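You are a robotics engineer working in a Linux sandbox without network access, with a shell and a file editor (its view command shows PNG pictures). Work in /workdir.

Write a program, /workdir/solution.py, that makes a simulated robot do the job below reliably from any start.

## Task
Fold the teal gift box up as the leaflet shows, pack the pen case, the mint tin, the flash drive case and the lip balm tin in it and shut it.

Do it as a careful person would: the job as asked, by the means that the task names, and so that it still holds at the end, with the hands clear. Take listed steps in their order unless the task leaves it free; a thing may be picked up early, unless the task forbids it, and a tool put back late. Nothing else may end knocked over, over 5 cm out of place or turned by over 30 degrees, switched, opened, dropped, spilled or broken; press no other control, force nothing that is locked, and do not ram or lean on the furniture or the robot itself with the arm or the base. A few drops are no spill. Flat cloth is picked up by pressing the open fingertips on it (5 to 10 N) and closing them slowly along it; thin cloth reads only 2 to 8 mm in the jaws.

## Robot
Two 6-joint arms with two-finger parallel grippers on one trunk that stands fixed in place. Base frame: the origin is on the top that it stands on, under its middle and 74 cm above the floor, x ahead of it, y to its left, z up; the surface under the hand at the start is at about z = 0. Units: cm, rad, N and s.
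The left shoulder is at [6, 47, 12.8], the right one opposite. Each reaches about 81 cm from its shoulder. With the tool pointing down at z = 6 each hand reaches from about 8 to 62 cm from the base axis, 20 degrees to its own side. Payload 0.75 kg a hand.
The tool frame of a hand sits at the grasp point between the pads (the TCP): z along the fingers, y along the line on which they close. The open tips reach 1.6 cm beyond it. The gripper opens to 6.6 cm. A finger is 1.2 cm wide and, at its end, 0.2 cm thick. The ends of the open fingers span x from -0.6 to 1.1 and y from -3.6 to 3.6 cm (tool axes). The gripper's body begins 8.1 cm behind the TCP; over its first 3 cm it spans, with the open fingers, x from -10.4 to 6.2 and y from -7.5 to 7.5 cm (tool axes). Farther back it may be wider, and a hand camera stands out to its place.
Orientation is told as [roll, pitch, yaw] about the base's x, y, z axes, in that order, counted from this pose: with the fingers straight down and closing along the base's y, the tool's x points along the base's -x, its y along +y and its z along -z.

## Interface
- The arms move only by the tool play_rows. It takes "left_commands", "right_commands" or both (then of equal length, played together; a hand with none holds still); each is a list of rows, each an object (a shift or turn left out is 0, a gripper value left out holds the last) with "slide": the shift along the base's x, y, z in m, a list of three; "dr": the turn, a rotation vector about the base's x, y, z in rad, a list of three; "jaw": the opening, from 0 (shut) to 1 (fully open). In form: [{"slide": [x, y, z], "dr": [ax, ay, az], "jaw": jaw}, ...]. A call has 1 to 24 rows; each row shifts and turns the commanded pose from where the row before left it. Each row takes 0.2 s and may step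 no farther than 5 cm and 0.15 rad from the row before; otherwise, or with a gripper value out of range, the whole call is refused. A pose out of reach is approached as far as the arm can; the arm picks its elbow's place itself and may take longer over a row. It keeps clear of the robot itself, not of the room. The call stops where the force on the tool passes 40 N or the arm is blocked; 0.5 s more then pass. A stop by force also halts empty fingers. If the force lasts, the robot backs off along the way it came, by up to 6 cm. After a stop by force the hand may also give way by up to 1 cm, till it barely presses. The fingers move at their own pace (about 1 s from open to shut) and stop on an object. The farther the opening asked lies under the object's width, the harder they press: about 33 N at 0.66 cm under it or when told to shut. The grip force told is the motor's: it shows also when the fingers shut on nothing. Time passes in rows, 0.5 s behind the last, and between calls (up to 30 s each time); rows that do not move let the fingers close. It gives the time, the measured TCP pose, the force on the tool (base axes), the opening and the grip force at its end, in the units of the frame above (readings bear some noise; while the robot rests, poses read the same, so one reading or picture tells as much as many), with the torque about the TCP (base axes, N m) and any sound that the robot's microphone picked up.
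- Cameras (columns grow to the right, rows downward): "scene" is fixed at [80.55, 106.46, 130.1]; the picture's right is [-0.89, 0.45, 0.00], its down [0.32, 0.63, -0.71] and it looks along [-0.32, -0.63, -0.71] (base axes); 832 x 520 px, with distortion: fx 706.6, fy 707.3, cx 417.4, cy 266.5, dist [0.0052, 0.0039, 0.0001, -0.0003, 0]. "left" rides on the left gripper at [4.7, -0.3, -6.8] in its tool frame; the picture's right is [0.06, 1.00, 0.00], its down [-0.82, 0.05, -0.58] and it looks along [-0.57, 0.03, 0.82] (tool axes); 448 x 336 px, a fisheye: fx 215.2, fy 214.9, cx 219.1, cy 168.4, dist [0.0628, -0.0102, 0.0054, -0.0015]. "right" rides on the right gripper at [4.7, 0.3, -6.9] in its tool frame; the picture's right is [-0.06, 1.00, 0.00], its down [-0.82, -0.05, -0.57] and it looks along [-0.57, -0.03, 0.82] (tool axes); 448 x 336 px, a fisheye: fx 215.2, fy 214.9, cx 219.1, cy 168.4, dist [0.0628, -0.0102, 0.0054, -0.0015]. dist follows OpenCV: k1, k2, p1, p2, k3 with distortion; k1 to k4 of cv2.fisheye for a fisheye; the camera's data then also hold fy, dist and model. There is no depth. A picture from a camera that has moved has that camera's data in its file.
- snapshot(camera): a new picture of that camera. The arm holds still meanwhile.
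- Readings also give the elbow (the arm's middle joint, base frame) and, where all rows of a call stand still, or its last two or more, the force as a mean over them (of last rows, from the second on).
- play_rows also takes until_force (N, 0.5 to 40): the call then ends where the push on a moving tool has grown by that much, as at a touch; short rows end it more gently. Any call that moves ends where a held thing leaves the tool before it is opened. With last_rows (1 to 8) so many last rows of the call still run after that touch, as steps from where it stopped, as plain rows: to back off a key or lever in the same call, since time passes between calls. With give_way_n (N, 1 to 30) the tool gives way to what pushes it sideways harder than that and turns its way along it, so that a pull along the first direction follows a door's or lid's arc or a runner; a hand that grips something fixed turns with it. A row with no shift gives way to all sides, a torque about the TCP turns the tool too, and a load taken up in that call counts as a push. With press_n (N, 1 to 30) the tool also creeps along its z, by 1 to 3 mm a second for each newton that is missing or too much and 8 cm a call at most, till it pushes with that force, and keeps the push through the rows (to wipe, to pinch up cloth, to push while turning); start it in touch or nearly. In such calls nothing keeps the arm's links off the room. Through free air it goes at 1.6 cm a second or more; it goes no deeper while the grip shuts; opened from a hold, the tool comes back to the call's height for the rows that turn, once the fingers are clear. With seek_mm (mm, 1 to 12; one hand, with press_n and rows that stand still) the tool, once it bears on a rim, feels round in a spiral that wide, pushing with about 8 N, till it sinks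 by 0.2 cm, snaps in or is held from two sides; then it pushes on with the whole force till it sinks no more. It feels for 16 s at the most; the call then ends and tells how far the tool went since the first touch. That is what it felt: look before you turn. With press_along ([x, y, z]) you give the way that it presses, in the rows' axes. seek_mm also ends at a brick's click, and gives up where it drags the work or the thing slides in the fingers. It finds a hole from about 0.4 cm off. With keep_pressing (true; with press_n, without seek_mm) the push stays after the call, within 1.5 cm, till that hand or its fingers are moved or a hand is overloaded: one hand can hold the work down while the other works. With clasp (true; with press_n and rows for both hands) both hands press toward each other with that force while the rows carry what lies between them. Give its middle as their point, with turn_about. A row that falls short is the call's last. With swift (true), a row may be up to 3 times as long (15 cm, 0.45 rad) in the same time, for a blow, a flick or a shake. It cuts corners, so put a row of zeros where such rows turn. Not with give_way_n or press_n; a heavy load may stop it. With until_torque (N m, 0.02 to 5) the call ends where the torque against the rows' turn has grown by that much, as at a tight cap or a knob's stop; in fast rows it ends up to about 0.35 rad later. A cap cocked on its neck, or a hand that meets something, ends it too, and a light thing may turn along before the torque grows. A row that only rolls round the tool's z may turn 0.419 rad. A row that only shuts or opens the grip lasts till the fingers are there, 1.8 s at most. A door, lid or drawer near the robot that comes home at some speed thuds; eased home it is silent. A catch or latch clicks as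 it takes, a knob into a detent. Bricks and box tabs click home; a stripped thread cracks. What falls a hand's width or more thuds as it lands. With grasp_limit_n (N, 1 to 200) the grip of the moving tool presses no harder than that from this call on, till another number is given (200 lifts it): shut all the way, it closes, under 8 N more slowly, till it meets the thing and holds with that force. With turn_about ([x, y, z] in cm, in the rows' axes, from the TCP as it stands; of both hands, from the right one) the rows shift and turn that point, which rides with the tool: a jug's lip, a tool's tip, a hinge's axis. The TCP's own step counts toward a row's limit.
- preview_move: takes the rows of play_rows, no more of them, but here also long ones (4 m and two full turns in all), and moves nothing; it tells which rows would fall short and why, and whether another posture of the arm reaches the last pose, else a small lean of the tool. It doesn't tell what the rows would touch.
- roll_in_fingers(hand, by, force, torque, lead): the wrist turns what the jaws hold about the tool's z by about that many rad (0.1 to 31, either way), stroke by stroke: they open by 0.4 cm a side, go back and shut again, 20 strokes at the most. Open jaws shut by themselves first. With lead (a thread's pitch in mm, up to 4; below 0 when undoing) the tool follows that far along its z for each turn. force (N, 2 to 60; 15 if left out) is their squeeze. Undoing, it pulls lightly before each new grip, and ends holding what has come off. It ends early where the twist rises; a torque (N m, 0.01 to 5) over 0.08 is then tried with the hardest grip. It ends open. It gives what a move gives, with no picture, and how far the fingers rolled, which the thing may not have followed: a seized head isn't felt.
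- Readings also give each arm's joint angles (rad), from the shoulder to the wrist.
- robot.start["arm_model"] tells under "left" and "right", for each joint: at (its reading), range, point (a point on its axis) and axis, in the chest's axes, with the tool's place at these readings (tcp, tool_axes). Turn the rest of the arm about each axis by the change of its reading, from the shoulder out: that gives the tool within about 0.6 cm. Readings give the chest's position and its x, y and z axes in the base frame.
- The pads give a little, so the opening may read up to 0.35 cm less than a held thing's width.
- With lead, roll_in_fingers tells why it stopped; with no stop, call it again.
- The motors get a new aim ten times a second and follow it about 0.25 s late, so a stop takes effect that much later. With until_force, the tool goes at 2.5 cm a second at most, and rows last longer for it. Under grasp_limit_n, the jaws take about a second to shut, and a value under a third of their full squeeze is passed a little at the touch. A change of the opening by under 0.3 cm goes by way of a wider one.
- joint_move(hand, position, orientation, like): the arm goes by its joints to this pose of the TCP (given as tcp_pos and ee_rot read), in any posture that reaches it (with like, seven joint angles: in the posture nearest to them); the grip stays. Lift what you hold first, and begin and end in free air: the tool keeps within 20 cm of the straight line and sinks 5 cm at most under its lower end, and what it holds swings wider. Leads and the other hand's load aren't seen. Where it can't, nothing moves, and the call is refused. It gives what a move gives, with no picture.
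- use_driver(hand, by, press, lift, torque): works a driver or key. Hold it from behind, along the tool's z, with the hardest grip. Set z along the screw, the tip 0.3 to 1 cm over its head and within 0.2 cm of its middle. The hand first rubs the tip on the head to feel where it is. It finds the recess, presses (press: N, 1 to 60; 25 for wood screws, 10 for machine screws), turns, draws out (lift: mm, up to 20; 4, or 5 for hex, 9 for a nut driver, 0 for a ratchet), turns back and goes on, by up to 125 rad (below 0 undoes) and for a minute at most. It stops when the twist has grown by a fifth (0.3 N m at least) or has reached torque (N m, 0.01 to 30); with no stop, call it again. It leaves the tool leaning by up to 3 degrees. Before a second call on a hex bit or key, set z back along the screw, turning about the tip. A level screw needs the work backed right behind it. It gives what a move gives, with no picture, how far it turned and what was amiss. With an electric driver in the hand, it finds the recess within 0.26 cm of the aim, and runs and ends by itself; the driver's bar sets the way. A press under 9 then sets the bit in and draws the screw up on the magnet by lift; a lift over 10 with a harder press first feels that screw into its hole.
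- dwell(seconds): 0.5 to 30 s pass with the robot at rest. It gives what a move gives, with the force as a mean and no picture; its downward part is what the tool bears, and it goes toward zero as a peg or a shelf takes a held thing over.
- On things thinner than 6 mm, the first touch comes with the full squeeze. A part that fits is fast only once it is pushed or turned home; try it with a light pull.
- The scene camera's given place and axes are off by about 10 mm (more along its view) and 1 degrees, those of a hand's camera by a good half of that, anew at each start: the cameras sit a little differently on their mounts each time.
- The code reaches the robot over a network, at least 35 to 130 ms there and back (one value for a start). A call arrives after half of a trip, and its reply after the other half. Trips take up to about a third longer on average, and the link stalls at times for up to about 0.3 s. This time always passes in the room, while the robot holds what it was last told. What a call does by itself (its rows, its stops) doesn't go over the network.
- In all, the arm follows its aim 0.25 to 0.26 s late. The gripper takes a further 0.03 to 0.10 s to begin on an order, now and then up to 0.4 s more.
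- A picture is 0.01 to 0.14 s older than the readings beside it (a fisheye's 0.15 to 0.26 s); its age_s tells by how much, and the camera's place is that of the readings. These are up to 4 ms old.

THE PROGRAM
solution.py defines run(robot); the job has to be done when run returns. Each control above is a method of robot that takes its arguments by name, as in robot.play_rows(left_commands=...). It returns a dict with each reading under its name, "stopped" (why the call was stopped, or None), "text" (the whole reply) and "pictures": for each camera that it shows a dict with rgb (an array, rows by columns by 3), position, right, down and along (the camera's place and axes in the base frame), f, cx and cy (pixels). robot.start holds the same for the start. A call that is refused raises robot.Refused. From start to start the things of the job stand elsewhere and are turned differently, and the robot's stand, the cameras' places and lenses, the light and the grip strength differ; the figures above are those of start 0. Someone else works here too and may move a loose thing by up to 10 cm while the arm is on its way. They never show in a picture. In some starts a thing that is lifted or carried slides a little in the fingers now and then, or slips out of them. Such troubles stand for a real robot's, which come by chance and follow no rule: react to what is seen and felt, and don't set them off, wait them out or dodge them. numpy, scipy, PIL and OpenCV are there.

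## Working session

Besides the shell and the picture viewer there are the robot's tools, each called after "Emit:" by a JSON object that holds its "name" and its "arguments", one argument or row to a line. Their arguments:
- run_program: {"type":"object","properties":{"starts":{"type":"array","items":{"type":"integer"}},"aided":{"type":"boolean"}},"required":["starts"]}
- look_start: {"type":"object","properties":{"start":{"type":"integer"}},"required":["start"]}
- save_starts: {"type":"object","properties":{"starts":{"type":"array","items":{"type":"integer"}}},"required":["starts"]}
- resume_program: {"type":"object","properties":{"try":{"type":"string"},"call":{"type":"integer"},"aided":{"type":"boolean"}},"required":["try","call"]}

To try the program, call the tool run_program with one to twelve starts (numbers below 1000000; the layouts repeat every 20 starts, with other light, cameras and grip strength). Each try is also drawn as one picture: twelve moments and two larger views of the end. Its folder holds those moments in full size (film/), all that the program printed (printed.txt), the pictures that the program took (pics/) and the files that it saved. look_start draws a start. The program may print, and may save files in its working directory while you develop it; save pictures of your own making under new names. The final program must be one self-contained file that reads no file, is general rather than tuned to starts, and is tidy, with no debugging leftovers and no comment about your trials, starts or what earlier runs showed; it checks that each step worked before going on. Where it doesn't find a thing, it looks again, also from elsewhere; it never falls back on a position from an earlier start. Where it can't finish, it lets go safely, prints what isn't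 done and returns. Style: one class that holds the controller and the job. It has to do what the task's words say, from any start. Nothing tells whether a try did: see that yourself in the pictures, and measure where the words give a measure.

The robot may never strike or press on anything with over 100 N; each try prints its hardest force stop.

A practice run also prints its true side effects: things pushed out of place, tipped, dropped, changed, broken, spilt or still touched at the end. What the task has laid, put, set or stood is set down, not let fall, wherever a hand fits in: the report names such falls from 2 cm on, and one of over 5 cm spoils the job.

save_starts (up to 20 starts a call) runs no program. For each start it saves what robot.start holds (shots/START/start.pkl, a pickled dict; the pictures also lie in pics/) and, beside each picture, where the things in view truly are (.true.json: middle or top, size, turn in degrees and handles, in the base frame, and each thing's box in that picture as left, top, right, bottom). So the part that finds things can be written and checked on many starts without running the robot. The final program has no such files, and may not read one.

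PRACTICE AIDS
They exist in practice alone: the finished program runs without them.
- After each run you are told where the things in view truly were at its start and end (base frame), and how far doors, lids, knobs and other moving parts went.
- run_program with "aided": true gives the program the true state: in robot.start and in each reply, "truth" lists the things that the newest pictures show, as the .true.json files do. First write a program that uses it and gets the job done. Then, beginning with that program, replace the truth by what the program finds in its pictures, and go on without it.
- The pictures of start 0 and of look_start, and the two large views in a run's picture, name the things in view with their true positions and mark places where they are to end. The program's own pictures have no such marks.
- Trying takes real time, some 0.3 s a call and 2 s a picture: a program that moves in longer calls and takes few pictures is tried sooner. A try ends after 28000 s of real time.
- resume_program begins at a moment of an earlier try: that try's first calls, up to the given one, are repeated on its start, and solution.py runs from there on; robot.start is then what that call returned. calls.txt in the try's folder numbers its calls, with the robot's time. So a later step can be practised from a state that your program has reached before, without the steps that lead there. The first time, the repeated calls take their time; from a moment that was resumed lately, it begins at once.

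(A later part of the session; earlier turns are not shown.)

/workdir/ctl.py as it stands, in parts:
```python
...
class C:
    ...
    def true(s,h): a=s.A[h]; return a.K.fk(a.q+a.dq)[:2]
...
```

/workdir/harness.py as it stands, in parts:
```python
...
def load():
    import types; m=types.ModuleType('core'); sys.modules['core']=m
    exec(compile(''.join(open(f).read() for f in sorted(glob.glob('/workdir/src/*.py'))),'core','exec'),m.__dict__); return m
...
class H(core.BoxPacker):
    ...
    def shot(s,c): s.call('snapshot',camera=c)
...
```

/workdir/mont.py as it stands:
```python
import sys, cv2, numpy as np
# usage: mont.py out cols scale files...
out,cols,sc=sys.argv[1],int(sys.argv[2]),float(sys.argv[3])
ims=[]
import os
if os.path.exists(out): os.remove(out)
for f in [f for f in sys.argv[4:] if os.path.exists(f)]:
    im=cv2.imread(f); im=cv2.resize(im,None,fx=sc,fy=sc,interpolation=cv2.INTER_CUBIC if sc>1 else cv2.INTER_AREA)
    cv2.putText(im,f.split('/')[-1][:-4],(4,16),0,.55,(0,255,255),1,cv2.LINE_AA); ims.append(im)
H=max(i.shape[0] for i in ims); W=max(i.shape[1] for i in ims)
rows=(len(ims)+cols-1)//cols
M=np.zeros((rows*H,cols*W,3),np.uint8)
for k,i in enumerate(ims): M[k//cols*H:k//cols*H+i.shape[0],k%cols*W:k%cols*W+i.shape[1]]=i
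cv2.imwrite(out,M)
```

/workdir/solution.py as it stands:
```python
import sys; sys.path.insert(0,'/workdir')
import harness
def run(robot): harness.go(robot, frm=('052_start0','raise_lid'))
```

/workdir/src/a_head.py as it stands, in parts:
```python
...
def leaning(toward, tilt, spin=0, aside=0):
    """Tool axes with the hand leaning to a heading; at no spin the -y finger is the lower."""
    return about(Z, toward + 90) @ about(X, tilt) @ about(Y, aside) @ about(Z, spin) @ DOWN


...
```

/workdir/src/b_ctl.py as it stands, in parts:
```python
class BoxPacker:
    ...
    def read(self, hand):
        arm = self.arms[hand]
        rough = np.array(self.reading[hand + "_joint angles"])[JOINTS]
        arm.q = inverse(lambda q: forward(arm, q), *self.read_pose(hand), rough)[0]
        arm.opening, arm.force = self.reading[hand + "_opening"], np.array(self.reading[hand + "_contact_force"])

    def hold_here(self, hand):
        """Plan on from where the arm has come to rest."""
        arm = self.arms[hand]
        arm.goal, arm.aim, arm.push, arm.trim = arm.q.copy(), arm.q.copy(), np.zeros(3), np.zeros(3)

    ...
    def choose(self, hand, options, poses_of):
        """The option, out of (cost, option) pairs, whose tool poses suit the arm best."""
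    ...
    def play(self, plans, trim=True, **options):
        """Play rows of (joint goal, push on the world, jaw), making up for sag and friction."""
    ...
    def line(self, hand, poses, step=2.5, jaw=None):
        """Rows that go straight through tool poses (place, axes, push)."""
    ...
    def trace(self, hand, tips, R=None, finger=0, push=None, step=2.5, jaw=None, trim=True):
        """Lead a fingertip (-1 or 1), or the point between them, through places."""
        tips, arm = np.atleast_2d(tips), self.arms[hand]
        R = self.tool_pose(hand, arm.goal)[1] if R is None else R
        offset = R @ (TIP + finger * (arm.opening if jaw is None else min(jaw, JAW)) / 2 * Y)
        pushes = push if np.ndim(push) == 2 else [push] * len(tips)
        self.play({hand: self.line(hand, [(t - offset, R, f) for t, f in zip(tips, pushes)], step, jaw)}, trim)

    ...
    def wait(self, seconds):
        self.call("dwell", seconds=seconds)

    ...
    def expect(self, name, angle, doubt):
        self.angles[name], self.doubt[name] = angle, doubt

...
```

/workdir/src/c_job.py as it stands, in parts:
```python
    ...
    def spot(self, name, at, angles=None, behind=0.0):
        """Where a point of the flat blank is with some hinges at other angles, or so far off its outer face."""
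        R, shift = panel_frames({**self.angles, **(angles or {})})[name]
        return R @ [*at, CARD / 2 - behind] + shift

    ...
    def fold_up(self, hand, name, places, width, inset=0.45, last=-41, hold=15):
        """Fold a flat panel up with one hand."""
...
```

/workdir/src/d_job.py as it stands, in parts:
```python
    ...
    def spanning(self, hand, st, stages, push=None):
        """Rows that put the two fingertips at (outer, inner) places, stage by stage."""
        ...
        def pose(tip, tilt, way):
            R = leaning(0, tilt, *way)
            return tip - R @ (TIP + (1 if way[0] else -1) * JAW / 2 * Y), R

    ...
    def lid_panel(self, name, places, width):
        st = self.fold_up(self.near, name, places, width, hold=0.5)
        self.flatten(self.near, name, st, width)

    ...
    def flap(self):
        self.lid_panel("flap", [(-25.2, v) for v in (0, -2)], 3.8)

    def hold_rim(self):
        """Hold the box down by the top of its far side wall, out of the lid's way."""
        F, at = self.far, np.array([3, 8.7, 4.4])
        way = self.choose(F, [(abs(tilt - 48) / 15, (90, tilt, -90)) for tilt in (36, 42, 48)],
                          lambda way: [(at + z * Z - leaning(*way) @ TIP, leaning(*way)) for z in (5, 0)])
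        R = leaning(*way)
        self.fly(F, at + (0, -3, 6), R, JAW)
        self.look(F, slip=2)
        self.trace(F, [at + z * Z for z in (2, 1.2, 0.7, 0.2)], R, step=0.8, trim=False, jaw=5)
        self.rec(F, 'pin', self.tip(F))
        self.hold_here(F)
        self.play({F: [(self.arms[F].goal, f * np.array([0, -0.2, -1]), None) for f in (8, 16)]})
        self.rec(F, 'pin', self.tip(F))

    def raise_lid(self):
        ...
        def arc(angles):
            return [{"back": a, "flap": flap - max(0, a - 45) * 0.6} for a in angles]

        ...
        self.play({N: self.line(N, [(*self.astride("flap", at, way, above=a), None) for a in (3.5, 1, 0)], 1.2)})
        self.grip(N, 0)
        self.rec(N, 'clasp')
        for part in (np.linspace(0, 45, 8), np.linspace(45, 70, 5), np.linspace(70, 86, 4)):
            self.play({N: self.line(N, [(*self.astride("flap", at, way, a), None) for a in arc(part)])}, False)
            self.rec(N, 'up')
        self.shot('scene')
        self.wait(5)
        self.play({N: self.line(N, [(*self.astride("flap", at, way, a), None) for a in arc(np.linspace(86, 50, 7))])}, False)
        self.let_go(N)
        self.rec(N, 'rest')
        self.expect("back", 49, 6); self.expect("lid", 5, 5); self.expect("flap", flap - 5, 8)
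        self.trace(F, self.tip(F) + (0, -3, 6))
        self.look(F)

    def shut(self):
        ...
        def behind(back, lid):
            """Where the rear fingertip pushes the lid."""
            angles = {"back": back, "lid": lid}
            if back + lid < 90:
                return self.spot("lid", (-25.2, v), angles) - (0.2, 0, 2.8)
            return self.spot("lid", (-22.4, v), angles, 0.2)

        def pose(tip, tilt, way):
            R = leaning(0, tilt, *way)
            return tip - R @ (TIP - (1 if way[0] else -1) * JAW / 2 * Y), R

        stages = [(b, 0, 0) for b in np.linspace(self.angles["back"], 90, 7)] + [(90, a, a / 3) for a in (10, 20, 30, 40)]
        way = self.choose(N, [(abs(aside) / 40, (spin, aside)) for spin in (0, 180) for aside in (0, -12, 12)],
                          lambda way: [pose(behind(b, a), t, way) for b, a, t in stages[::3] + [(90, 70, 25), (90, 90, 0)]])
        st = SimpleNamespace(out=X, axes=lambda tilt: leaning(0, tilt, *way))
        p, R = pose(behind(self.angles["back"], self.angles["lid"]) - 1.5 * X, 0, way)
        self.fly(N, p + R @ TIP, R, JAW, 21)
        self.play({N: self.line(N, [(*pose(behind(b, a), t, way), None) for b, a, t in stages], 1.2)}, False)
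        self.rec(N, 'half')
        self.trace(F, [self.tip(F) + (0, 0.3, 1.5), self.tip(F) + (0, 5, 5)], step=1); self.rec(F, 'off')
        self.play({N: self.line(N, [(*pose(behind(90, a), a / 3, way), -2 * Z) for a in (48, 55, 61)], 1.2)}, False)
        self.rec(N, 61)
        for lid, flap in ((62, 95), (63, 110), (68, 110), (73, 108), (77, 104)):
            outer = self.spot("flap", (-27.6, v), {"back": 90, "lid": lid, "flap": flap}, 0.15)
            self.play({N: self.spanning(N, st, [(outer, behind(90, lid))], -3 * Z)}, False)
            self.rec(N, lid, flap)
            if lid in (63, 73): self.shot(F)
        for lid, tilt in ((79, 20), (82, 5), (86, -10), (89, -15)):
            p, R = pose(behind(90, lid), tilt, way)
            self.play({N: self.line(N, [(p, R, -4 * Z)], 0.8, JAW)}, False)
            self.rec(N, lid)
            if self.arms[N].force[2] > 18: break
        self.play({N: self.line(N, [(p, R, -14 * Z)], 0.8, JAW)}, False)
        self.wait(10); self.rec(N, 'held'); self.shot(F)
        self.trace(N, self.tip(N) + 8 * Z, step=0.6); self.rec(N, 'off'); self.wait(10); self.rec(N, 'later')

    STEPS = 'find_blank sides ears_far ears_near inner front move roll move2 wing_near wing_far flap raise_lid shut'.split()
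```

```bash
cd /workdir; S=shut W=200 ./L
```

```text
## runs/055_start0
452 ===== shut 835.1
453 choose 1.0 (90, 48, -90)
454 hold_rim  back=36
456 look l  166/171 d [0.01 0.06 0.03] back=34~3(36) lid=2~5(0) 
457 pin [3.11 8.69 4.97] [ 0.1 -0.   0.4] [ 1. -1.  2.] 5.02 
458 pin [3.1  8.7  4.94] [-0.  0. -0.] [ 7. -4. 16.] 5.02 
459 choose -0.33 (180, 0)
460 shut  box[35.9, -14.1, 0.2, 90.0, 1]
462 go  back=91 lid=38 box[35.8, -14.1, 0.2, 90.0, 0]
462 half [-0.1  0.3  0.3] [-9. -7. -2.] 6.6 
463 shut  s+=89 box[36.0, -13.9, 0.2, 90.0, 0]
463 off [ 0.1 -0.1 -0.1] [ 6. -6. -2.] 5.02 
464 go  lid=58 box[36.2, -13.9, 0.2, 90.0, 0]
464 61 [0.1 0.1 0.2] [-10.  -8.  -0.] 6.6 
465 go  back=89 lid=60 flap=104 box[36.8, -13.9, 0.2, 89.0, 0]
465 62 95 [0.3 0.1 0.1] [9. 7. 2.] 3.83 
466 go  back=90 flap=114 box[36.4, -14.0, 0.2, 89.0, 0]
466 63 110 [0.3 0.1 0. ] [2. 2. 4.] 3.21 
468 go  lid=65 flap=112
468 68 110 [0.2 0.1 0.1] [-5. -4.  1.] 3.63 
469 go  lid=71 flap=125
469 73 108 [0.1 0.  0.1] [-10.  -7.   0.] 2.8 
471 go  lid=74 flap=111
471 77 104 [0.2 0.1 0.1] [-11.  -8.   0.] 3.5 
472 go  back=90 lid=73 flap=98 box[39.0, -13.7, 0.2, 88.0, 0]
472 79 [0.1 0.2 0.2] [9. 7. 3.] 6.6 
473 go  back=90 lid=77 box[39.1, -13.7, 0.2, 87.0, 0]
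473 82 [0.1 0.  0. ] [7. 8. 2.] 6.6 
474 go  lid=83
474 86 [ 0.2 -0.  -0. ] [7. 4. 2.] 6.59 
475 go  lid=87 be+=90
475 89 [ 0.2 -0.   0.1] [6. 7. 2.] 6.61 
477 held [-0.3 -0.2 -0.8] [ 0. -0. 10.] 6.55 
479 shut  back=69 lid=59 be+=88 box[41.6, -14.0, 0.2, 83.0, 0]
479 off [0.  0.2 0.1] [ 0.  1. -4.] 6.61 
480 wait back=68
480 later [0.1 0.3 0.6] [ 2.  2. -1.] 6.61 
480 ===== end 893.8
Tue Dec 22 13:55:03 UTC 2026
```

```bash
cd /workdir; tail -12 runs/055_start0/log.txt; ls runs/055_start0/p4[6-9]*; python mont.py v/a.png 3 1.3 runs/055_start0/p4[6-9]*[lr].png; tail -8 runs/055_start0/calls.txt | cut -c1-300
```

```text
474 go  lid=83
474 86 [ 0.2 -0.  -0. ] [7. 4. 2.] 6.59 
475 go  lid=87 be+=90
475 89 [ 0.2 -0.   0.1] [6. 7. 2.] 6.61 
476 go r e[-0.3 -0.2 -0.8] F[2 0 7] lid=93 box[38.6, -14.0, 0.2, 87.0, 0]
477 wait 
477 held [-0.3 -0.2 -0.8] [ 0. -0. 10.] 6.55 
479 shut  back=69 lid=59 be+=88 box[41.6, -14.0, 0.2, 83.0, 0]
479 off [0.  0.2 0.1] [ 0.  1. -4.] 6.61 
480 wait back=68
480 later [0.1 0.3 0.6] [ 2.  2. -1.] 6.61 
480 ===== end 893.8
runs/055_start0/p467l.png
runs/055_start0/p470l.png
runs/055_start0/p478l.png
runs/055_start0/p481l.png
runs/055_start0/p482r.png
runs/055_start0/p483s.png
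476 869.5 s play_rows
477 880.0 s dwell
478 880.0 s snapshot
479 883.2 s play_rows
480 893.8 s dwell
481 893.8 s snapshot
482 893.9 s snapshot
483 893.9 s snapshot
```

View /workdir/v/a.png

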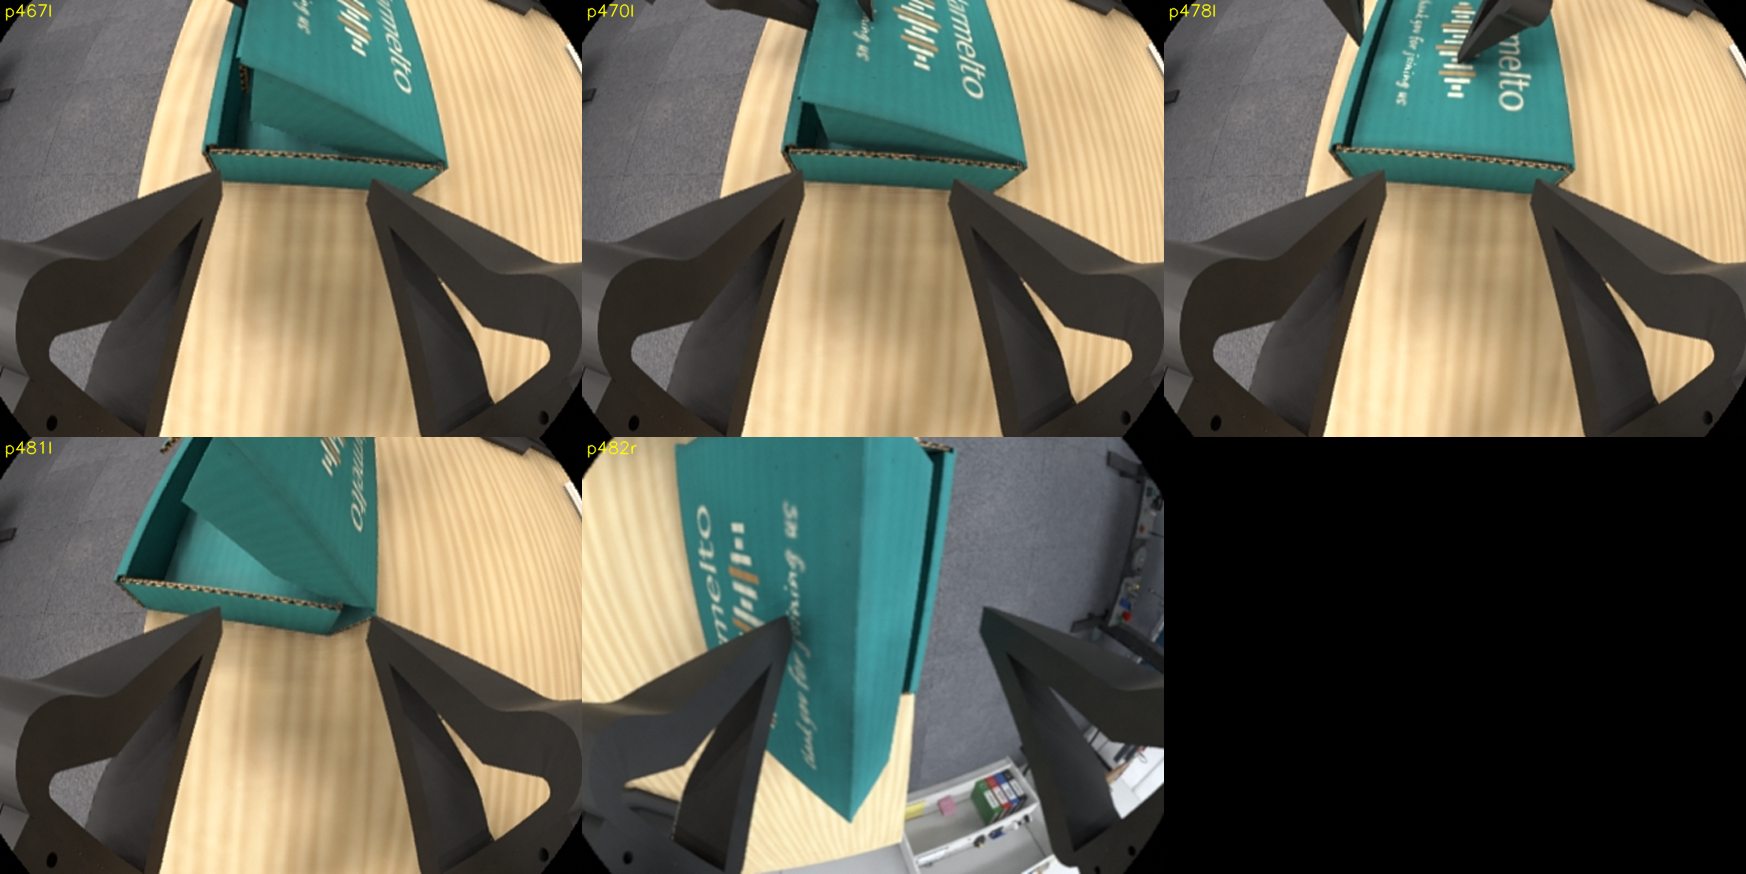

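```bash
cd /workdir; python - <<'E'
s=open('src/d_job.py').read()
s=s.replace('''self.lid_panel("flap", [(-25.2, v) for v in (0, -2)], 3.8)''','''self.fold_up(self.near, "flap", [(-25.2, v) for v in (0, -2)], 3.8, last=-20, hold=6)''')
s=s.replace('''[{"back": a, "flap": flap - max(0, a - 45) * 0.6} for a in angles]''','''[{"back": a, "lid": min(8, a / 3)} for a in angles]''')
s=s.replace('''self.expect("back", 49, 6); self.expect("lid", 5, 5); self.expect("flap", flap - 5, 8)''','''self.expect("back", 42, 6); self.expect("lid", 0, 2); self.expect("wing+", 95, 1.5); self.expect("wing-", 95, 1.5)''')
s=s.replace("np.linspace(86, 50, 7)","np.linspace(86, 42, 7)")
s=s.replace("        v = 2.5\n","        v = 1.5\n")
s=s.replace("(90, a, a / 3) for a in (10, 20, 30, 40)","(90, a, -a / 3) for a in (10, 20, 30, 36)")
i=s.index("        self.rec(N, 'half')"); j=s.index("    STEPS")
s=s[:i]+'''        self.rec(N, 'half')

        def pinch(lid, flap, push=None):
            outer = self.spot("flap", (-28.2, v), {"back": 90, "lid": lid, "flap": flap}, 0.15)
            self.play({N: self.spanning(N, st, [(outer, behind(90, lid))], push)}, False)
            self.rec(N, lid, flap, self.reading[N + '_finger_force'])

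        for lid, flap in ((36, 50), (37, 65), (38, 76), (39, 86), (40, 95), (41, 103)):
            pinch(lid, flap)
        self.shot(F)
        self.trace(F, [self.tip(F) + (0, 0.3, 1.5), self.tip(F) + (0, 5, 5)], step=1); self.rec(F, 'off')
        for lid, flap in ((52, 103), (62, 103), (68, 103), (73, 102)):
            pinch(lid, flap, -2 * Z)
        self.shot(F)
        for lid, u in ((76, 6.1), (79, 6.4), (83, 6.7), (87, 7.0), (90, 7.0)):
            self.play({N: self.spanning(N, st, [(np.array([u, v, 5.8]), behind(90, lid))], -5 * Z)}, False)
            self.rec(N, lid)
            if self.arms[N].force[2] > 20: break
        self.play({N: [(self.arms[N].goal, -12 * Z, None)]}, False)
        self.wait(10); self.rec(N, 'held'); self.shot(F)
        self.trace(N, self.tip(N) + 8 * Z, step=0.6); self.rec(N, 'off'); self.wait(10); self.rec(N, 'later'); self.wait(30); self.rec(N, 'later')

'''+s[j:]
open('src/d_job.py','w').write(s)
E
sed -i "s/frm=(.*))/frm=('051_start0','flap'))/" solution.py; cat solution.py
```

```text
import sys; sys.path.insert(0,'/workdir')
import harness
def run(robot): harness.go(robot, frm=('051_start0','flap'))
```

Emit:
{"name": "resume_program", "arguments": {
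  "try": "051_start0",
  "call": 383,
  "aided": true
}}

```text
start 0: the program ran to its end; ended at 914 s after 88 calls; force stops 0; side effects: gift box flap is still touched; picture: runs/056_start0/film.png
truly, at the start (base frame, cm): teal gift box middle [30.0, -12.0, 0.2], turned 90.0 degrees; pen case middle [23.4, 33.9, 1.4], turned -22.0 degrees; teal gift box inside top [29.8, -12.0, 0.3], turned 90.0 degrees; mint tin middle [16.7, 28.5, 1.3], turned -22.0 degrees; flash drive case middle [24.7, 25.4, 1.4], turned -22.0 degrees; lip balm tin middle [17.9, 19.8, 1.4], turned -22.0 degrees; teal gift box left front ear middle [39.7, -24.0, 0.2], turned to -0.0 degrees (shut 90.0, open 0.0); teal gift box left side middle [30.0, -24.0, 0.2], turned to 0.0 degrees (shut 90.0, open 0.0); teal gift box left back ear middle [20.5, -24.0, 0.2], turned to 0.0 degrees (shut 90.0, open 0.0); gift tray middle [20.5, 26.5, 0.6], turned -22.0 degrees; teal gift box front wall middle [39.5, -12.0, 0.2], turned to -0.0 degrees (shut 90.0, open 0.0); teal gift box wall top middle [42.2, -12.0, 0.2], turned to -0.0 degrees (shut 90.0, open 0.0); teal gift box inner wall middle [44.8, -12.0, 0.2], turned to 0.0 degrees (shut 90.0, open 0.0); teal gift box left lid wing middle [11.1, -23.0, 0.2], turned to 0.0 degrees (shut 90.0, open 0.0); teal gift box back wall middle [20.4, -12.0, 0.2], turned to -0.0 degrees (shut 90.0, open 0.0)
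truly, at the end (base frame, cm): teal gift box middle [35.7, -13.7, 0.2], turned 88.0 degrees; pen case middle [23.4, 33.9, 1.4], turned -22.0 degrees; teal gift box inside top [35.5, -13.7, 0.3], turned 88.0 degrees; mint tin middle [16.7, 28.5, 1.3], turned -22.0 degrees; flash drive case middle [24.7, 25.4, 1.4], turned -22.0 degrees; lip balm tin middle [17.9, 19.8, 1.4], turned -22.0 degrees; teal gift box lid flap middle [39.1, -13.8, 14.3], turned to 31.6 degrees (shut 90.0, open 0.0); teal gift box right lid wing middle [34.2, -4.6, 8.2], turned to 96.2 degrees (shut 90.0, open 0.0); teal gift box right side middle [36.1, -4.0, 2.5], turned to 89.0 degrees (shut 90.0, open 0.0); teal gift box lid middle [32.4, -13.5, 9.3], turned to 59.3 degrees (shut 90.0, open 0.0); teal gift box wall top middle [42.5, -13.9, 4.9], turned to 78.4 degrees (shut 90.0, open 0.0); teal gift box inner wall middle [42.2, -13.9, 2.7], turned to 100.5 degrees (shut 90.0, open 0.0); teal gift box front wall middle [42.9, -14.0, 2.5], turned to 89.5 degrees (shut 90.0, open 0.0); teal gift box right back ear middle [29.1, -6.3, 2.5], turned to 88.6 degrees (shut 90.0, open 0.0); teal gift box left side middle [35.3, -23.3, 2.5], turned to 89.0 degrees (shut 90.0, open 0.0); teal gift box back wall middle [28.0, -13.3, 2.5], turned to 77.4 degrees (shut 90.0, open 0.0)
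truly, parts that move: teal gift box left front ear turns from 90 (shut) to 0 (open) degrees: -0 at the start, -0 to -0 on the way, -0 at the end; teal gift box left side turns from 90 (shut) to 0 (open) degrees: 0 at the start, 0 to 89 on the way, 89 at the end; teal gift box left back ear turns from 90 (shut) to 0 (open) degrees: 0 at the start, 0 to 89.3 on the way, 89.2 at the end; teal gift box front wall turns from 90 (shut) to 0 (open) degrees: -0 at the start, -0 to 90.5 on the way, 89.5 at the end; teal gift box wall top turns from 90 (shut) to 0 (open) degrees: -0 at the start, -0 to 79 on the way, 78.4 at the end; teal gift box inner wall turns from 90 (shut) to 0 (open) degrees: 0 at the start, 0 to 100.5 on the way, 100.5 at the end; teal gift box left lid wing turns from 90 (shut) to 0 (open) degrees: 0 at the start, 0 to 95.4 on the way, 95.3 at the end; teal gift box back wall turns from 90 (shut) to 0 (open) degrees: -0 at the start, -0 to 90.5 on the way, 77.4 at the end
```

```bash
cd /workdir; S=flap W=200 ./L
```

```text
## runs/056_start0
383 ===== flap 720.0
384 choose 0.18 ((-25.2, -2), 180, 0)
387 look r  60/64 d [-0.07  0.93  0.04] w+=92~3(96) 
392 touch right 0.01 [-0.6  0.1 12.6]
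393 P [-0. -0. -0.] [ 0.  0. 11.] 4.9 
394 G [-0. -0. -0.] [-1. -3. 11.] 3.94 box[34.8, -14.5, 0.2, 89.0, 0]
395 R [-0.1 -0.2 -0. ] [-8. -8. 21.] 3.58 
397 fold_up  flap=26
400 look r  73/78 d [-0.27 -0.01 -0.  ] flap=28~3(26) w+=93~3(96) 
404 fold_up  flap=109 box[35.8, -14.3, 0.2, 90.0, 0]
404 crease [ 0.2 -0.   0. ] [-2. -6.  7.] 0.17 
406 fold_up  flap=62
408 ===== raise_lid 773.1
410 choose 1.0 (90, 48, -90)
413 look l  195/206 d [-0.33  0.25 -0.02] w-=94~2(95) 
414 pin [3.04 8.69 4.92] [ 0.  -0.   0.3] [ 1. -2.  3.] 4.97 
415 pin [3.02 8.75 4.88] [-0.   0.1 -0. ] [ 4. -2. 18.] 4.97 
416 choose -0.4 (180, 30)
419 look r  179/190 d [-0.26 -0.16 -0.19]  
422 clasp [-0.   0.2  0. ] [-1. -5.  1.] 0.18 
423 go  lid=13 flap=60
423 up [0.  0.1 0. ] [-3. -3. -3.] 0.17 
424 go  lid=11
424 up [ 0.1  0.2 -0.1] [-5. -3. -4.] 0.17 
425 go  lid=9
425 up [ 0.   0.3 -0.1] [-7. -3. -3.] 0.17 
427 wait lid=8
430 let_go  lid=1
430 rest [0.1 0.3 0.2] [ 1.  2. -3.] 2.22 
431 raise_lid  box[35.5, -14.1, 0.2, 90.0, 0]
433 look l  158/167 d [ 0.46 -0.14  0.06] back=40~2(41) 
433 ===== shut 816.0
434 choose 1.0 (90, 48, -90)
435 hold_rim  back=41
437 look l  190/197 d [0.02 0.05 0.03] back=40~2(41) 
438 pin [3.09 8.65 4.95] [ 0.1 -0.1  0.3] [-0.  0.  4.] 4.93 
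439 pin [3.07 8.64 4.93] [-0. -0. -0.] [ 8. -6. 18.] 4.93 
440 choose 0.31 (180, 0)
442 shut  box[35.4, -14.0, 0.2, 90.0, 1]
444 half [-0.1  0.4  0.3] [-1.  1.  3.] 6.62 
445 shut  lid=35 box[35.4, -14.0, 0.2, 90.0, 0]
445 36 50 0.1 [0.2 0.2 0.3] [4. 5. 1.] 5.37 
446 37 65 0.0 [0.1 0.2 0.3] [-5. -5. -1.] 5.1 
447 shut  lid=37 flap=69
447 38 76 0.0 [0.1 0.2 0.2] [-5. -5.  0.] 4.81 
448 39 86 0.3 [0.1 0.2 0.4] [-4. -4. -0.] 4.53 
449 40 95 0.2 [0.1 0.2 0.5] [-4. -3. -1.] 4.2 
450 41 103 0.3 [0.1 0.2 0.4] [-5. -4. -0.] 3.93 
452 shut  back=90 flap=90 box[35.1, -13.8, 0.2, 89.0, 0]
452 off [ 0.1 -0.1 -0. ] [ 7. -6. -3.] 4.93 
453 shut  lid=52 flap=89
453 52 103 1.5 [0.2 0.2 0.2] [-5. -5. -1.] 3.96 
454 shut  lid=61 flap=88
454 62 103 0.5 [0.3 0.1 0.2] [-8. -6. -1.] 3.93 
455 shut  lid=68 flap=83 box[34.7, -13.9, 0.2, 89.0, 0]
455 68 103 1.3 [0.3 0.1 0.1] [-9. -7. -0.] 3.93 
456 shut  lid=72 flap=80
456 73 102 0.3 [0.3 0.1 0.2] [-3. -2.  1.] 3.93 
458 go  lid=78 flap=64 box[34.2, -13.8, 0.2, 89.0, 0]
458 76 [ 0.3  0.1 -0.3] [11.  8.  1.] 3.6 
459 go  lid=80
459 79 [ 0.3  0.1 -0.3] [8. 7. 0.] 3.6 
460 go  lid=83 flap=53
460 83 [ 0.2  0.1 -0.1] [8. 8. 2.] 3.53 
461 go  lid=85 flap=41
461 87 [0.1 0.1 0.2] [6. 4. 5.] 3.68 
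462 90 [0.2 0.2 0.6] [2. 2. 7.] 3.68 
464 wait flap=11
464 held [0.1 0.2 0.2] [ 0. -1. 15.] 3.59 
466 shut  lid=61 be+=89 flap=29 box[35.8, -13.7, 0.2, 88.0, 0]
466 off [0.2 0.3 0.1] [ 0.  0. -2.] 3.61 
467 wait flap=31
467 later [0.2 0.4 0.5] [ 2.  2. -2.] 3.61 
468 wait lid=59
468 later [0.2 0.4 1.1] [ 1.  1. -0.] 3.61 
468 ===== end 914.0
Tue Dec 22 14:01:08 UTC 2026
```

```bash
cd /workdir; python - <<'E'
s=open('src/d_job.py').read()
i=s.index("        self.rec(N, 'half')"); j=s.index("    STEPS")
s=s[:i]+'''        self.rec(N, 'half')
        self.trace(F, [self.tip(F) + (0, 0.3, 1.5), self.tip(F) + (0, 5, 5)], step=1); self.rec(F, 'off')
        self.play({N: self.line(N, [(*pose(behind(90, a), (a - 50) * 0.8, way), -2 * Z) for a in (44, 50, 56)], 1.2)}, False)
        self.angles.update(back=90, lid=56)
        at = self.spot("lid", (-12.9, v), behind=0.2)
        lean = self.choose(F, [(abs(tilt - 30) / 30, (toward, tilt, -90)) for toward in (115, 135) for tilt in (22, 30, 38)],
                           lambda lean: [(at + z * Z - leaning(*lean) @ TIP, leaning(*lean)) for z in (4, 0)])
        R = leaning(*lean)
        self.trace(F, [(-9, 14, 9), at + (-2, 0, 3), at + 1.2 * Z], R, jaw=0)
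        self.shot('scene')
        self.trace(F, [at + z * Z for z in (0.6, 0.2, -0.2)], R, step=0.5, trim=False)
        self.rec(F, 'hinge', self.tip(F) - at)
        self.hold_here(F)
        self.play({F: [(self.arms[F].goal, f * np.array([0.15, 0, -1]), None) for f in (8, 16)]})
        self.rec(F, 'hinge', self.tip(F) - at)

        def pinch(lid, outer, push):
            self.play({N: self.spanning(N, st, [(outer, behind(90, lid))], push)}, False)
            self.rec(N, lid, self.reading[N + '_finger_force'], self.tip(F) - at)

        for lid, flap in ((58, 55), (60, 75), (62, 92), (65, 104)):
            pinch(lid, self.spot("flap", (-28.3, v), {"lid": lid, "flap": flap}, 0.15), (-(flap - 55) / 12, 0, -3))
        for lid, u, z in ((69, 5.7, 6.5), (73, 5.7, 5.9), (76, 5.8, 5.9)):
            pinch(lid, np.array([u, v, z]), (-4, 0, -4))
        for lid, u in ((79, 6.4), (83, 6.7), (87, 7.0), (90, 7.0)):
            pinch(lid, np.array([u, v, 5.8]), -5 * Z)
            if self.arms[N].force[2] > 20: break
        self.play({N: [(self.arms[N].goal, -12 * Z, None)]}, False)
        self.trace(F, self.tip(F) + (-1, 3, 6))
        self.wait(10); self.rec(N, 'held'); self.shot(F)
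        self.trace(N, self.tip(N) + 8 * Z, step=0.6); self.rec(N, 'off'); self.wait(10); self.rec(N, 'later'); self.wait(30); self.rec(N, 'later')

'''+s[j:]
open('src/d_job.py','w').write(s)
E
sed -i "s/frm=(.*))/frm=('056_start0','shut'))/" solution.py
```

```text
(no output)
```

Emit:
{"name": "resume_program", "arguments": {
  "try": "056_start0",
  "call": 433,
  "aided": true
}}

```text
start 0: the program ran to its end; ended at 844 s after 18 calls; force stops 0; side effects: gift box lid is still touched; picture: runs/057_start0/film.png
truly, at the start (base frame, cm): teal gift box middle [30.0, -12.0, 0.2], turned 90.0 degrees; pen case middle [23.4, 33.9, 1.4], turned -22.0 degrees; teal gift box inside top [29.8, -12.0, 0.3], turned 90.0 degrees; mint tin middle [16.7, 28.5, 1.3], turned -22.0 degrees; flash drive case middle [24.7, 25.4, 1.4], turned -22.0 degrees; lip balm tin middle [17.9, 19.8, 1.4], turned -22.0 degrees; teal gift box left front ear middle [39.7, -24.0, 0.2], turned to -0.0 degrees (shut 90.0, open 0.0); teal gift box left side middle [30.0, -24.0, 0.2], turned to 0.0 degrees (shut 90.0, open 0.0); teal gift box left back ear middle [20.5, -24.0, 0.2], turned to 0.0 degrees (shut 90.0, open 0.0); gift tray middle [20.5, 26.5, 0.6], turned -22.0 degrees; teal gift box front wall middle [39.5, -12.0, 0.2], turned to -0.0 degrees (shut 90.0, open 0.0); teal gift box wall top middle [42.2, -12.0, 0.2], turned to -0.0 degrees (shut 90.0, open 0.0); teal gift box inner wall middle [44.8, -12.0, 0.2], turned to 0.0 degrees (shut 90.0, open 0.0); teal gift box left lid wing middle [11.1, -23.0, 0.2], turned to 0.0 degrees (shut 90.0, open 0.0); teal gift box back wall middle [20.4, -12.0, 0.2], turned to -0.0 degrees (shut 90.0, open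 0.0)
truly, at the end (base frame, cm): teal gift box middle [52.0, -15.0, 0.1], turned 86.0 degrees; pen case middle [23.4, 33.9, 1.4], turned -22.0 degrees; teal gift box inside top [51.8, -15.0, 0.3], turned 86.0 degrees; mint tin middle [16.7, 28.5, 1.3], turned -22.0 degrees; flash drive case middle [24.7, 25.4, 1.4], turned -22.0 degrees; lip balm tin middle [17.9, 19.8, 1.4], turned -22.0 degrees; teal gift box lid middle [39.6, -14.1, 10.2], turned to 15.4 degrees (shut 90.0, open 0.0); teal gift box lid flap middle [38.4, -14.0, 17.9], turned to 62.2 degrees (shut 90.0, open 0.0); teal gift box right lid wing middle [41.8, -5.2, 11.1], turned to 96.3 degrees (shut 90.0, open 0.0); teal gift box left lid wing middle [40.5, -23.2, 11.2], turned to 95.3 degrees (shut 90.0, open 0.0); teal gift box back wall middle [43.5, -14.4, 2.2], turned to 51.7 degrees (shut 90.0, open 0.0); teal gift box right back ear middle [45.8, -7.5, 2.7], turned to 90.3 degrees (shut 90.0, open 0.0); teal gift box left back ear middle [44.7, -21.6, 2.7], turned to 89.8 degrees (shut 90.0, open 0.0); teal gift box right side middle [52.8, -5.4, 2.4], turned to 88.6 degrees (shut 90.0, open 0.0); teal gift box left side middle [51.3, -24.7, 2.5], turned to 88.7 degrees (shut 90.0, open 0.0); teal gift box wall top middle [59.0, -15.6, 4.7], turned to 78.8 degrees (shut 90.0, open 0.0)
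truly, parts that move: teal gift box left front ear turns from 90 (shut) to 0 (open) degrees: -0 at the start, -0 to -0 on the way, -0 at the end; teal gift box left side turns from 90 (shut) to 0 (open) degrees: 0 at the start, 0 to 88.8 on the way, 88.7 at the end; teal gift box left back ear turns from 90 (shut) to 0 (open) degrees: 0 at the start, 0 to 89.8 on the way, 89.8 at the end; teal gift box front wall turns from 90 (shut) to 0 (open) degrees: -0 at the start, -0 to 89.5 on the way, 89.5 at the end; teal gift box wall top turns from 90 (shut) to 0 (open) degrees: -0 at the start, -0 to 79 on the way, 78.8 at the end; teal gift box inner wall turns from 90 (shut) to 0 (open) degrees: 0 at the start, 0 to 100.1 on the way, 100.1 at the end; teal gift box left lid wing turns from 90 (shut) to 0 (open) degrees: 0 at the start, 0 to 95.4 on the way, 95.3 at the end; teal gift box back wall turns from 90 (shut) to 0 (open) degrees: -0 at the start, -0 to 52.4 on the way, 51.7 at the end
```

```bash
cd /workdir; S=shut V=1 W=200 ./L
```

```text
## runs/057_start0
433 ===== shut 816.0
434 choose 1.0 (90, 48, -90)
435 hold_rim  back=41
437 look l  191/197 d [0.   0.04 0.06] back=40~2(41) 
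438 hold_rim l e[0.2 0.  0.4] F[ 1 -1  3] 
438 pin [3.17 8.7  4.97] [0.2 0.  0.4] [ 1. -1.  3.] 4.96 
439 shut l e[-0.  0. -0.] F[ 8 -6 19] box[35.5, -14.1, 0.2, 90.0, 1]
439 pin [3.15 8.72 4.94] [-0.  0. -0.] [ 8. -5. 19.] 4.96 
440 choose 0.31 (180, 0)
444 go  lid=34
444 half [-0.1  0.3  0.3] [-2.  1.  3.] 6.62 
445 shut  lid=32 box[35.8, -13.7, 0.2, 91.0, 0]
445 off [-0.  -0.1 -0.1] [ 6. -7. -2.] 4.96 
446 go  back=52 lid=15 box[52.0, -15.0, 0.1, 86.0, 1]
447 choose 0.94 (135, 30, -90)
448   TXT ['left hand out of reach, approached as far as the arm can: row 6 (row 6: joint 6 at its end (1 is at the shoulder); short by 1.5 cm and 0.105 rad)']
448 TROUBLE a move ended early (out of reach)
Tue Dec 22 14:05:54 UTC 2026
```

```bash
cd /workdir; python - <<'E'
s=open('src/d_job.py').read()
s=s.replace("np.array([3, 8.7, 4.4])","np.array([3.9, 8.7, 4.4])").replace("trim=False, jaw=5)\n        self.rec(F, 'pin'","trim=False, jaw=4)\n        self.rec(F, 'pin'")
s=s.replace("(90, a, -a / 3) for a in (10, 20, 30, 36)","(90, a, 0) for a in (10, 20, 30, 40, 50)")
s=s.replace("(a - 50) * 0.8, way), -2 * Z) for a in (44, 50, 56)","0, way), -2 * Z) for a in (53, 56)")
s=s.replace("        self.trace(F, [(-9, 14, 9), at + (-2, 0, 3), at + 1.2 * Z], R, jaw=0)\n","        self.fly(F, (-10, 14, 10), R, 0, 10)\n        self.trace(F, [at + (-2, 0, 3), at + 1.2 * Z], R)\n")
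open('src/d_job.py','w').write(s)
E
```

```text
(no output)
```

Emit:
{"name": "resume_program", "arguments": {
  "try": "056_start0",
  "call": 433,
  "aided": true
}}

```text
start 0: the program ran to its end; ended at 933 s after 43 calls; force stops 0; side effects: none; picture: runs/058_start0/film.png
truly, at the start (base frame, cm): teal gift box middle [30.0, -12.0, 0.2], turned 90.0 degrees; pen case middle [23.4, 33.9, 1.4], turned -22.0 degrees; teal gift box inside top [29.8, -12.0, 0.3], turned 90.0 degrees; mint tin middle [16.7, 28.5, 1.3], turned -22.0 degrees; flash drive case middle [24.7, 25.4, 1.4], turned -22.0 degrees; lip balm tin middle [17.9, 19.8, 1.4], turned -22.0 degrees; teal gift box left front ear middle [39.7, -24.0, 0.2], turned to -0.0 degrees (shut 90.0, open 0.0); teal gift box left side middle [30.0, -24.0, 0.2], turned to 0.0 degrees (shut 90.0, open 0.0); teal gift box left back ear middle [20.5, -24.0, 0.2], turned to 0.0 degrees (shut 90.0, open 0.0); gift tray middle [20.5, 26.5, 0.6], turned -22.0 degrees; teal gift box front wall middle [39.5, -12.0, 0.2], turned to -0.0 degrees (shut 90.0, open 0.0); teal gift box wall top middle [42.2, -12.0, 0.2], turned to -0.0 degrees (shut 90.0, open 0.0); teal gift box inner wall middle [44.8, -12.0, 0.2], turned to 0.0 degrees (shut 90.0, open 0.0); teal gift box left lid wing middle [11.1, -23.0, 0.2], turned to 0.0 degrees (shut 90.0, open 0.0); teal gift box back wall middle [20.4, -12.0, 0.2], turned to -0.0 degrees (shut 90.0, open 0.0)
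truly, at the end (base frame, cm): pen case middle [23.4, 33.9, 1.4], turned -22.0 degrees; teal gift box inside top [36.4, -14.0, 0.3], turned 88.0 degrees; mint tin middle [16.7, 28.5, 1.3], turned -22.0 degrees; flash drive case middle [24.7, 25.4, 1.4], turned -22.0 degrees; lip balm tin middle [17.9, 19.8, 1.4], turned -22.0 degrees; teal gift box right back ear middle [29.9, -6.8, 2.5], turned to 89.5 degrees (shut 90.0, open 0.0); teal gift box wall top middle [43.4, -14.3, 4.9], turned to 78.7 degrees (shut 90.0, open 0.0); teal gift box lid middle [36.0, -14.0, 4.5], turned to 93.4 degrees (shut 90.0, open 0.0); teal gift box back wall middle [29.4, -13.8, 2.5], turned to 89.5 degrees (shut 90.0, open 0.0); teal gift box inner wall middle [43.0, -14.2, 2.7], turned to 100.2 degrees (shut 90.0, open 0.0); teal gift box lid flap middle [42.6, -14.2, 2.3], turned to 86.7 degrees (shut 90.0, open 0.0); teal gift box front wall middle [43.7, -14.3, 2.5], turned to 89.5 degrees (shut 90.0, open 0.0); teal gift box right lid wing middle [36.5, -5.0, 2.7], turned to 96.3 degrees (shut 90.0, open 0.0); teal gift box right side middle [36.9, -4.4, 2.5], turned to 89.5 degrees (shut 90.0, open 0.0); teal gift box left side middle [36.2, -23.7, 2.5], turned to 89.5 degrees (shut 90.0, open 0.0); gift tray middle [20.5, 26.5, 0.6], turned -22.0 degrees
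truly, parts that move: teal gift box left front ear turns from 90 (shut) to 0 (open) degrees: -0 at the start, -0 to -0 on the way, -0 at the end; teal gift box left side turns from 90 (shut) to 0 (open) degrees: 0 at the start, 0 to 89.5 on the way, 89.5 at the end; teal gift box left back ear turns from 90 (shut) to 0 (open) degrees: 0 at the start, 0 to 90.2 on the way, 89.5 at the end; teal gift box front wall turns from 90 (shut) to 0 (open) degrees: -0 at the start, -0 to 89.5 on the way, 89.5 at the end; teal gift box wall top turns from 90 (shut) to 0 (open) degrees: -0 at the start, -0 to 78.9 on the way, 78.7 at the end; teal gift box inner wall turns from 90 (shut) to 0 (open) degrees: 0 at the start, 0 to 100.2 on the way, 100.2 at the end; teal gift box left lid wing turns from 90 (shut) to 0 (open) degrees: 0 at the start, 0 to 95.4 on the way, 95.3 at the end; teal gift box back wall turns from 90 (shut) to 0 (open) degrees: -0 at the start, -0 to 90.6 on the way, 89.5 at the end
```

```bash
cd /workdir; S=shut W=200 ./L
```

```text
## runs/058_start0
433 ===== shut 816.0
434 choose 1.0 (90, 48, -90)
435 hold_rim  back=41
437 look l  187/193 d [0.01 0.02 0.05] back=40~2(41) 
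438 pin [4.02 8.56 4.93] [ 0.1 -0.1  0.3] [0. 0. 3.] 3.94 
439 pin [4.01 8.58 4.9 ] [-0.  0. -0.] [ 9. -5. 18.] 3.94 
440 choose 0.32 (180, 0)
442 shut  box[35.4, -14.0, 0.3, 90.0, 1]
444 go  back=90 lid=48
444 half [0.  0.3 0.3] [-7. -5.  0.] 6.59 
445 shut  box[35.6, -13.8, 0.2, 90.0, 0]
445 off [ 0.  -0.1 -0. ] [ 7. -5. -2.] 3.96 
446 go  lid=53
447 choose 0.73 (135, 38, -90)
450 shut  lid=54 box[35.8, -13.8, 0.2, 90.0, 0]
453 hinge [ 0.01 -0.1   0.05] [ 0.  -0.1  0.2] [ 1. -2.  2.] 0.0 
454 hinge [-0.29  0.19 -0.49] [-0.3  0.3 -0.5] [-2. -6. 13.] 0.0 
455 shut  be-=90 flap=67 box[36.3, -13.8, 0.1, 89.0, 0]
455 58 0.4 [-0.1   0.47 -0.9 ] [ 0.3  0.1 -0. ] [7. 7. 2.] 5.4 
456 shut  lid=58 flap=85
456 60 1.0 [-0.11  0.5  -0.93] [0.1 0.1 0.1] [-5. -5. -1.] 4.92 
457 shut  flap=105
457 62 0.6 [-0.11  0.52 -0.96] [0.  0.2 0.2] [-5. -6. -0.] 4.34 
458 shut  lid=62 flap=118
458 65 0.7 [-0.12  0.53 -0.96] [0.1 0.2 0.1] [-7. -8.  1.] 3.82 
459 shut  lid=66 flap=119
459 69 1.1 [-0.13  0.57 -1.  ] [ 0.   0.2 -0.1] [-9. -8. -0.] 3.93 
460 shut  lid=69 flap=123
460 73 3.0 [-0.14  0.6  -1.05] [-0.   0.3  0. ] [-10.  -8.   0.] 3.63 
461   TXT ['stopped in row 2 (right hand): the held thing left the tool; the commanded pose is now the measured one']
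461 go on 1 {'left': array([-1.2,  1.6,  1.6]), 'right': array([-8.9, -6.9,  0.1])}
462 76 3.2 [-0.14  0.61 -1.09] [-0.2  0.2  0.3] [9. 5. 1.] 3.34 
463 shut  lid=74 flap=113 box[36.5, -13.7, 0.2, 89.0, 0]
463 79 2.3 [-0.13  0.64 -1.13] [-0.   0.2  0.2] [8. 9. 1.] 3.92 
464 83 7.1 [ 0.09  0.9  -1.51] [0.2 0.  0.7] [8. 6. 4.] 3.7 
465 87 13.6 [ 0.07  0.92 -1.58] [ 0.2 -0.   0.8] [8. 5. 6.] 4.08 
466 shut  lid=87 flap=92
466 90 0.0 [ 0.04  0.93 -1.62] [-0.  -0.1  0.3] [7. 5. 1.] 3.64 
469 wait back=90 lid=93 flap=87
469 held [-0.7 -0.4 -0.7] [ 0. -1.  4.] 3.64 
471 off [-0.   0.2  0.4] [ 1. -0. -3.] 3.65 
472 later [-0.1  0.3  0.8] [ 3.  3. -1.] 3.65 
473 later [-0.1  0.4  1.4] [ 1.  1. -1.] 3.65 
473 ===== end 932.7
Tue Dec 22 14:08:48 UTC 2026
```

```bash
cd /workdir; python - <<'E'
import json,glob
for s in range(20):
    T={}
    for f in glob.glob(f'shots/{s}/pics/*.true.json'):
        d=json.load(open(f)); d=d if isinstance(d,list) else d.get('things',d)
        for t in d: T[t['name']]=t
    o=[]
    for n in('teal gift box','gift tray','pen case','mint tin','flash drive case','lip balm tin'):
        t=T.get(n); o.append('%s(%5.1f,%5.1f,%4d)'%(n[:3],*(t.get('centre') or t.get('top'))[:2],t['yaw']) if t else 'none')
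    print(s,*o,[n for n in T if 'teal' not in n and n not in('gift tray','pen case','mint tin','flash drive case','lip balm tin')])
E
python mont.py v/a.png 4 0.62 $(for s in 0 1 2 3 5 8 13 14 16 17 18 19; do ls shots/$s/pics/*scene.png; done)
```

```text
0 tea( 30.0,-12.0,  90) gif( 20.5, 26.5, -22) pen( 23.4, 33.9, -22) min( 16.7, 28.5, -22) fla( 24.7, 25.4, -22) lip( 17.9, 19.8, -22) []
1 tea( 30.0,-17.0,  90) gif( 19.7, 24.6,  51) pen( 13.5, 29.6,  51) min( 16.6, 21.5,  51) fla( 22.0, 28.3,  51) lip( 25.3, 20.1,  51) []
2 tea( 20.0,-17.0,  90) gif( 12.5, 20.9,-103) pen( 20.3, 19.2,-103) min( 13.9, 25.0,-103) fla( 12.0, 16.6,-103) lip(  5.5, 22.5,-103) []
3 tea( 20.0,-17.0,  90) gif( 16.0, 26.0,-126) pen( 22.4, 21.3,-126) min( 18.9, 29.2,-126) fla( 13.8, 22.3,-126) lip( 10.2, 30.3,-126) []
4 tea( 20.0,-17.0,  90) gif( 18.4, 24.8,-115) pen( 25.7, 21.4,-115) min( 20.7, 28.5,-115) fla( 17.1, 20.7,-115) lip( 11.9, 27.8,-115) []
5 tea( 20.0,-17.0,  90) gif( 21.3, 21.0, -25) pen( 24.7, 28.2, -25) min( 17.7, 23.3, -25) fla( 25.4, 19.6, -25) lip( 18.3, 14.5, -25) []
6 tea( 20.0,-17.0,  90) gif( 15.7, 20.9, -73) pen( 23.3, 23.2, -73) min( 14.9, 25.2, -73) fla( 17.4, 16.9, -73) lip(  8.8, 18.8, -73) []
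7 tea( 20.0,-17.0,  90) gif( 17.8, 22.1, -97) pen( 25.7, 21.1, -97) min( 18.8, 26.3, -97) fla( 17.7, 17.8, -97) lip( 10.6, 22.9, -97) []
8 tea( 20.0,-12.0,  90) gif( 24.3, 24.0,  10) pen( 22.8, 31.9,  10) min( 19.9, 23.8,  10) fla( 28.4, 25.3,  10) lip( 25.5, 16.9,  10) []
9 tea( 20.0,-17.0,  90) gif( 13.9, 23.8,  13) pen( 12.1, 31.6,  13) min(  9.6, 23.3,  13) fla( 18.0, 25.2,  13) lip( 15.4, 16.8,  13) []
10 tea( 30.0,-17.0,  90) gif( 34.3, 19.3,  82) pen( 26.4, 20.5,  82) min( 33.2, 15.2,  82) fla( 34.5, 23.7,  82) lip( 41.5, 18.3,  82) []
11 tea( 30.0,-17.0,  90) gif( 32.5, 14.9,  96) pen( 24.5, 14.1,  96) min( 32.4, 10.5,  96) fla( 31.5, 19.1,  96) lip( 39.6, 15.6,  96) []
12 tea( 20.0,-17.0,  90) gif( 16.5, 25.2, 153) pen( 12.8, 18.1, 153) min( 20.1, 22.8, 153) fla( 12.4, 26.7, 153) lip( 19.7, 31.6, 153) []
13 tea( 25.0,-12.0,  90) gif( 28.9, 26.6,-118) pen( 35.9, 22.8,-118) min( 31.3, 30.2,-118) fla( 27.3, 22.6,-118) lip( 22.5, 30.0,-118) []
14 tea( 25.0,-12.0,  90) none pen( 26.1, 21.7, -94) min( 18.9, 26.6, -94) fla( 18.3, 18.0, -94) lip( 10.9, 22.8, -94) []
15 tea( 20.0,-17.0,  90) gif( 18.9, 23.0, 142) pen( 14.0, 16.7, 142) min( 22.0, 19.9, 142) fla( 15.2, 25.3, 142) lip( 23.4, 28.7, 142) []
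16 tea( 25.0,-17.0,  90) gif( 19.5, 26.5, -19) pen( 22.0, 34.1, -19) min( 15.5, 28.3, -19) fla( 23.7, 25.6, -19) lip( 17.2, 19.7, -19) []
17 tea( 10.0, 17.0, -90) gif( 17.8,-20.2,  -3) pen( 18.2,-12.3,  -3) min( 13.5,-19.5,  -3) fla( 22.1,-20.0,  -3) lip( 17.4,-27.4,  -3) ['gift box leaflet']
18 tea( 25.0,-12.0,  90) gif( 26.7, 27.9,  57) pen( 19.9, 32.3,  57) min( 23.9, 24.6,  57) fla( 28.6, 31.8,  57) lip( 32.7, 24.0,  57) []
19 tea( 20.0,-17.0,  90) gif( 20.9, 20.9, 136) pen( 15.3, 15.2, 136) min( 23.6, 17.5, 136) fla( 17.4, 23.5, 136) lip( 25.9, 26.1, 136) []
```

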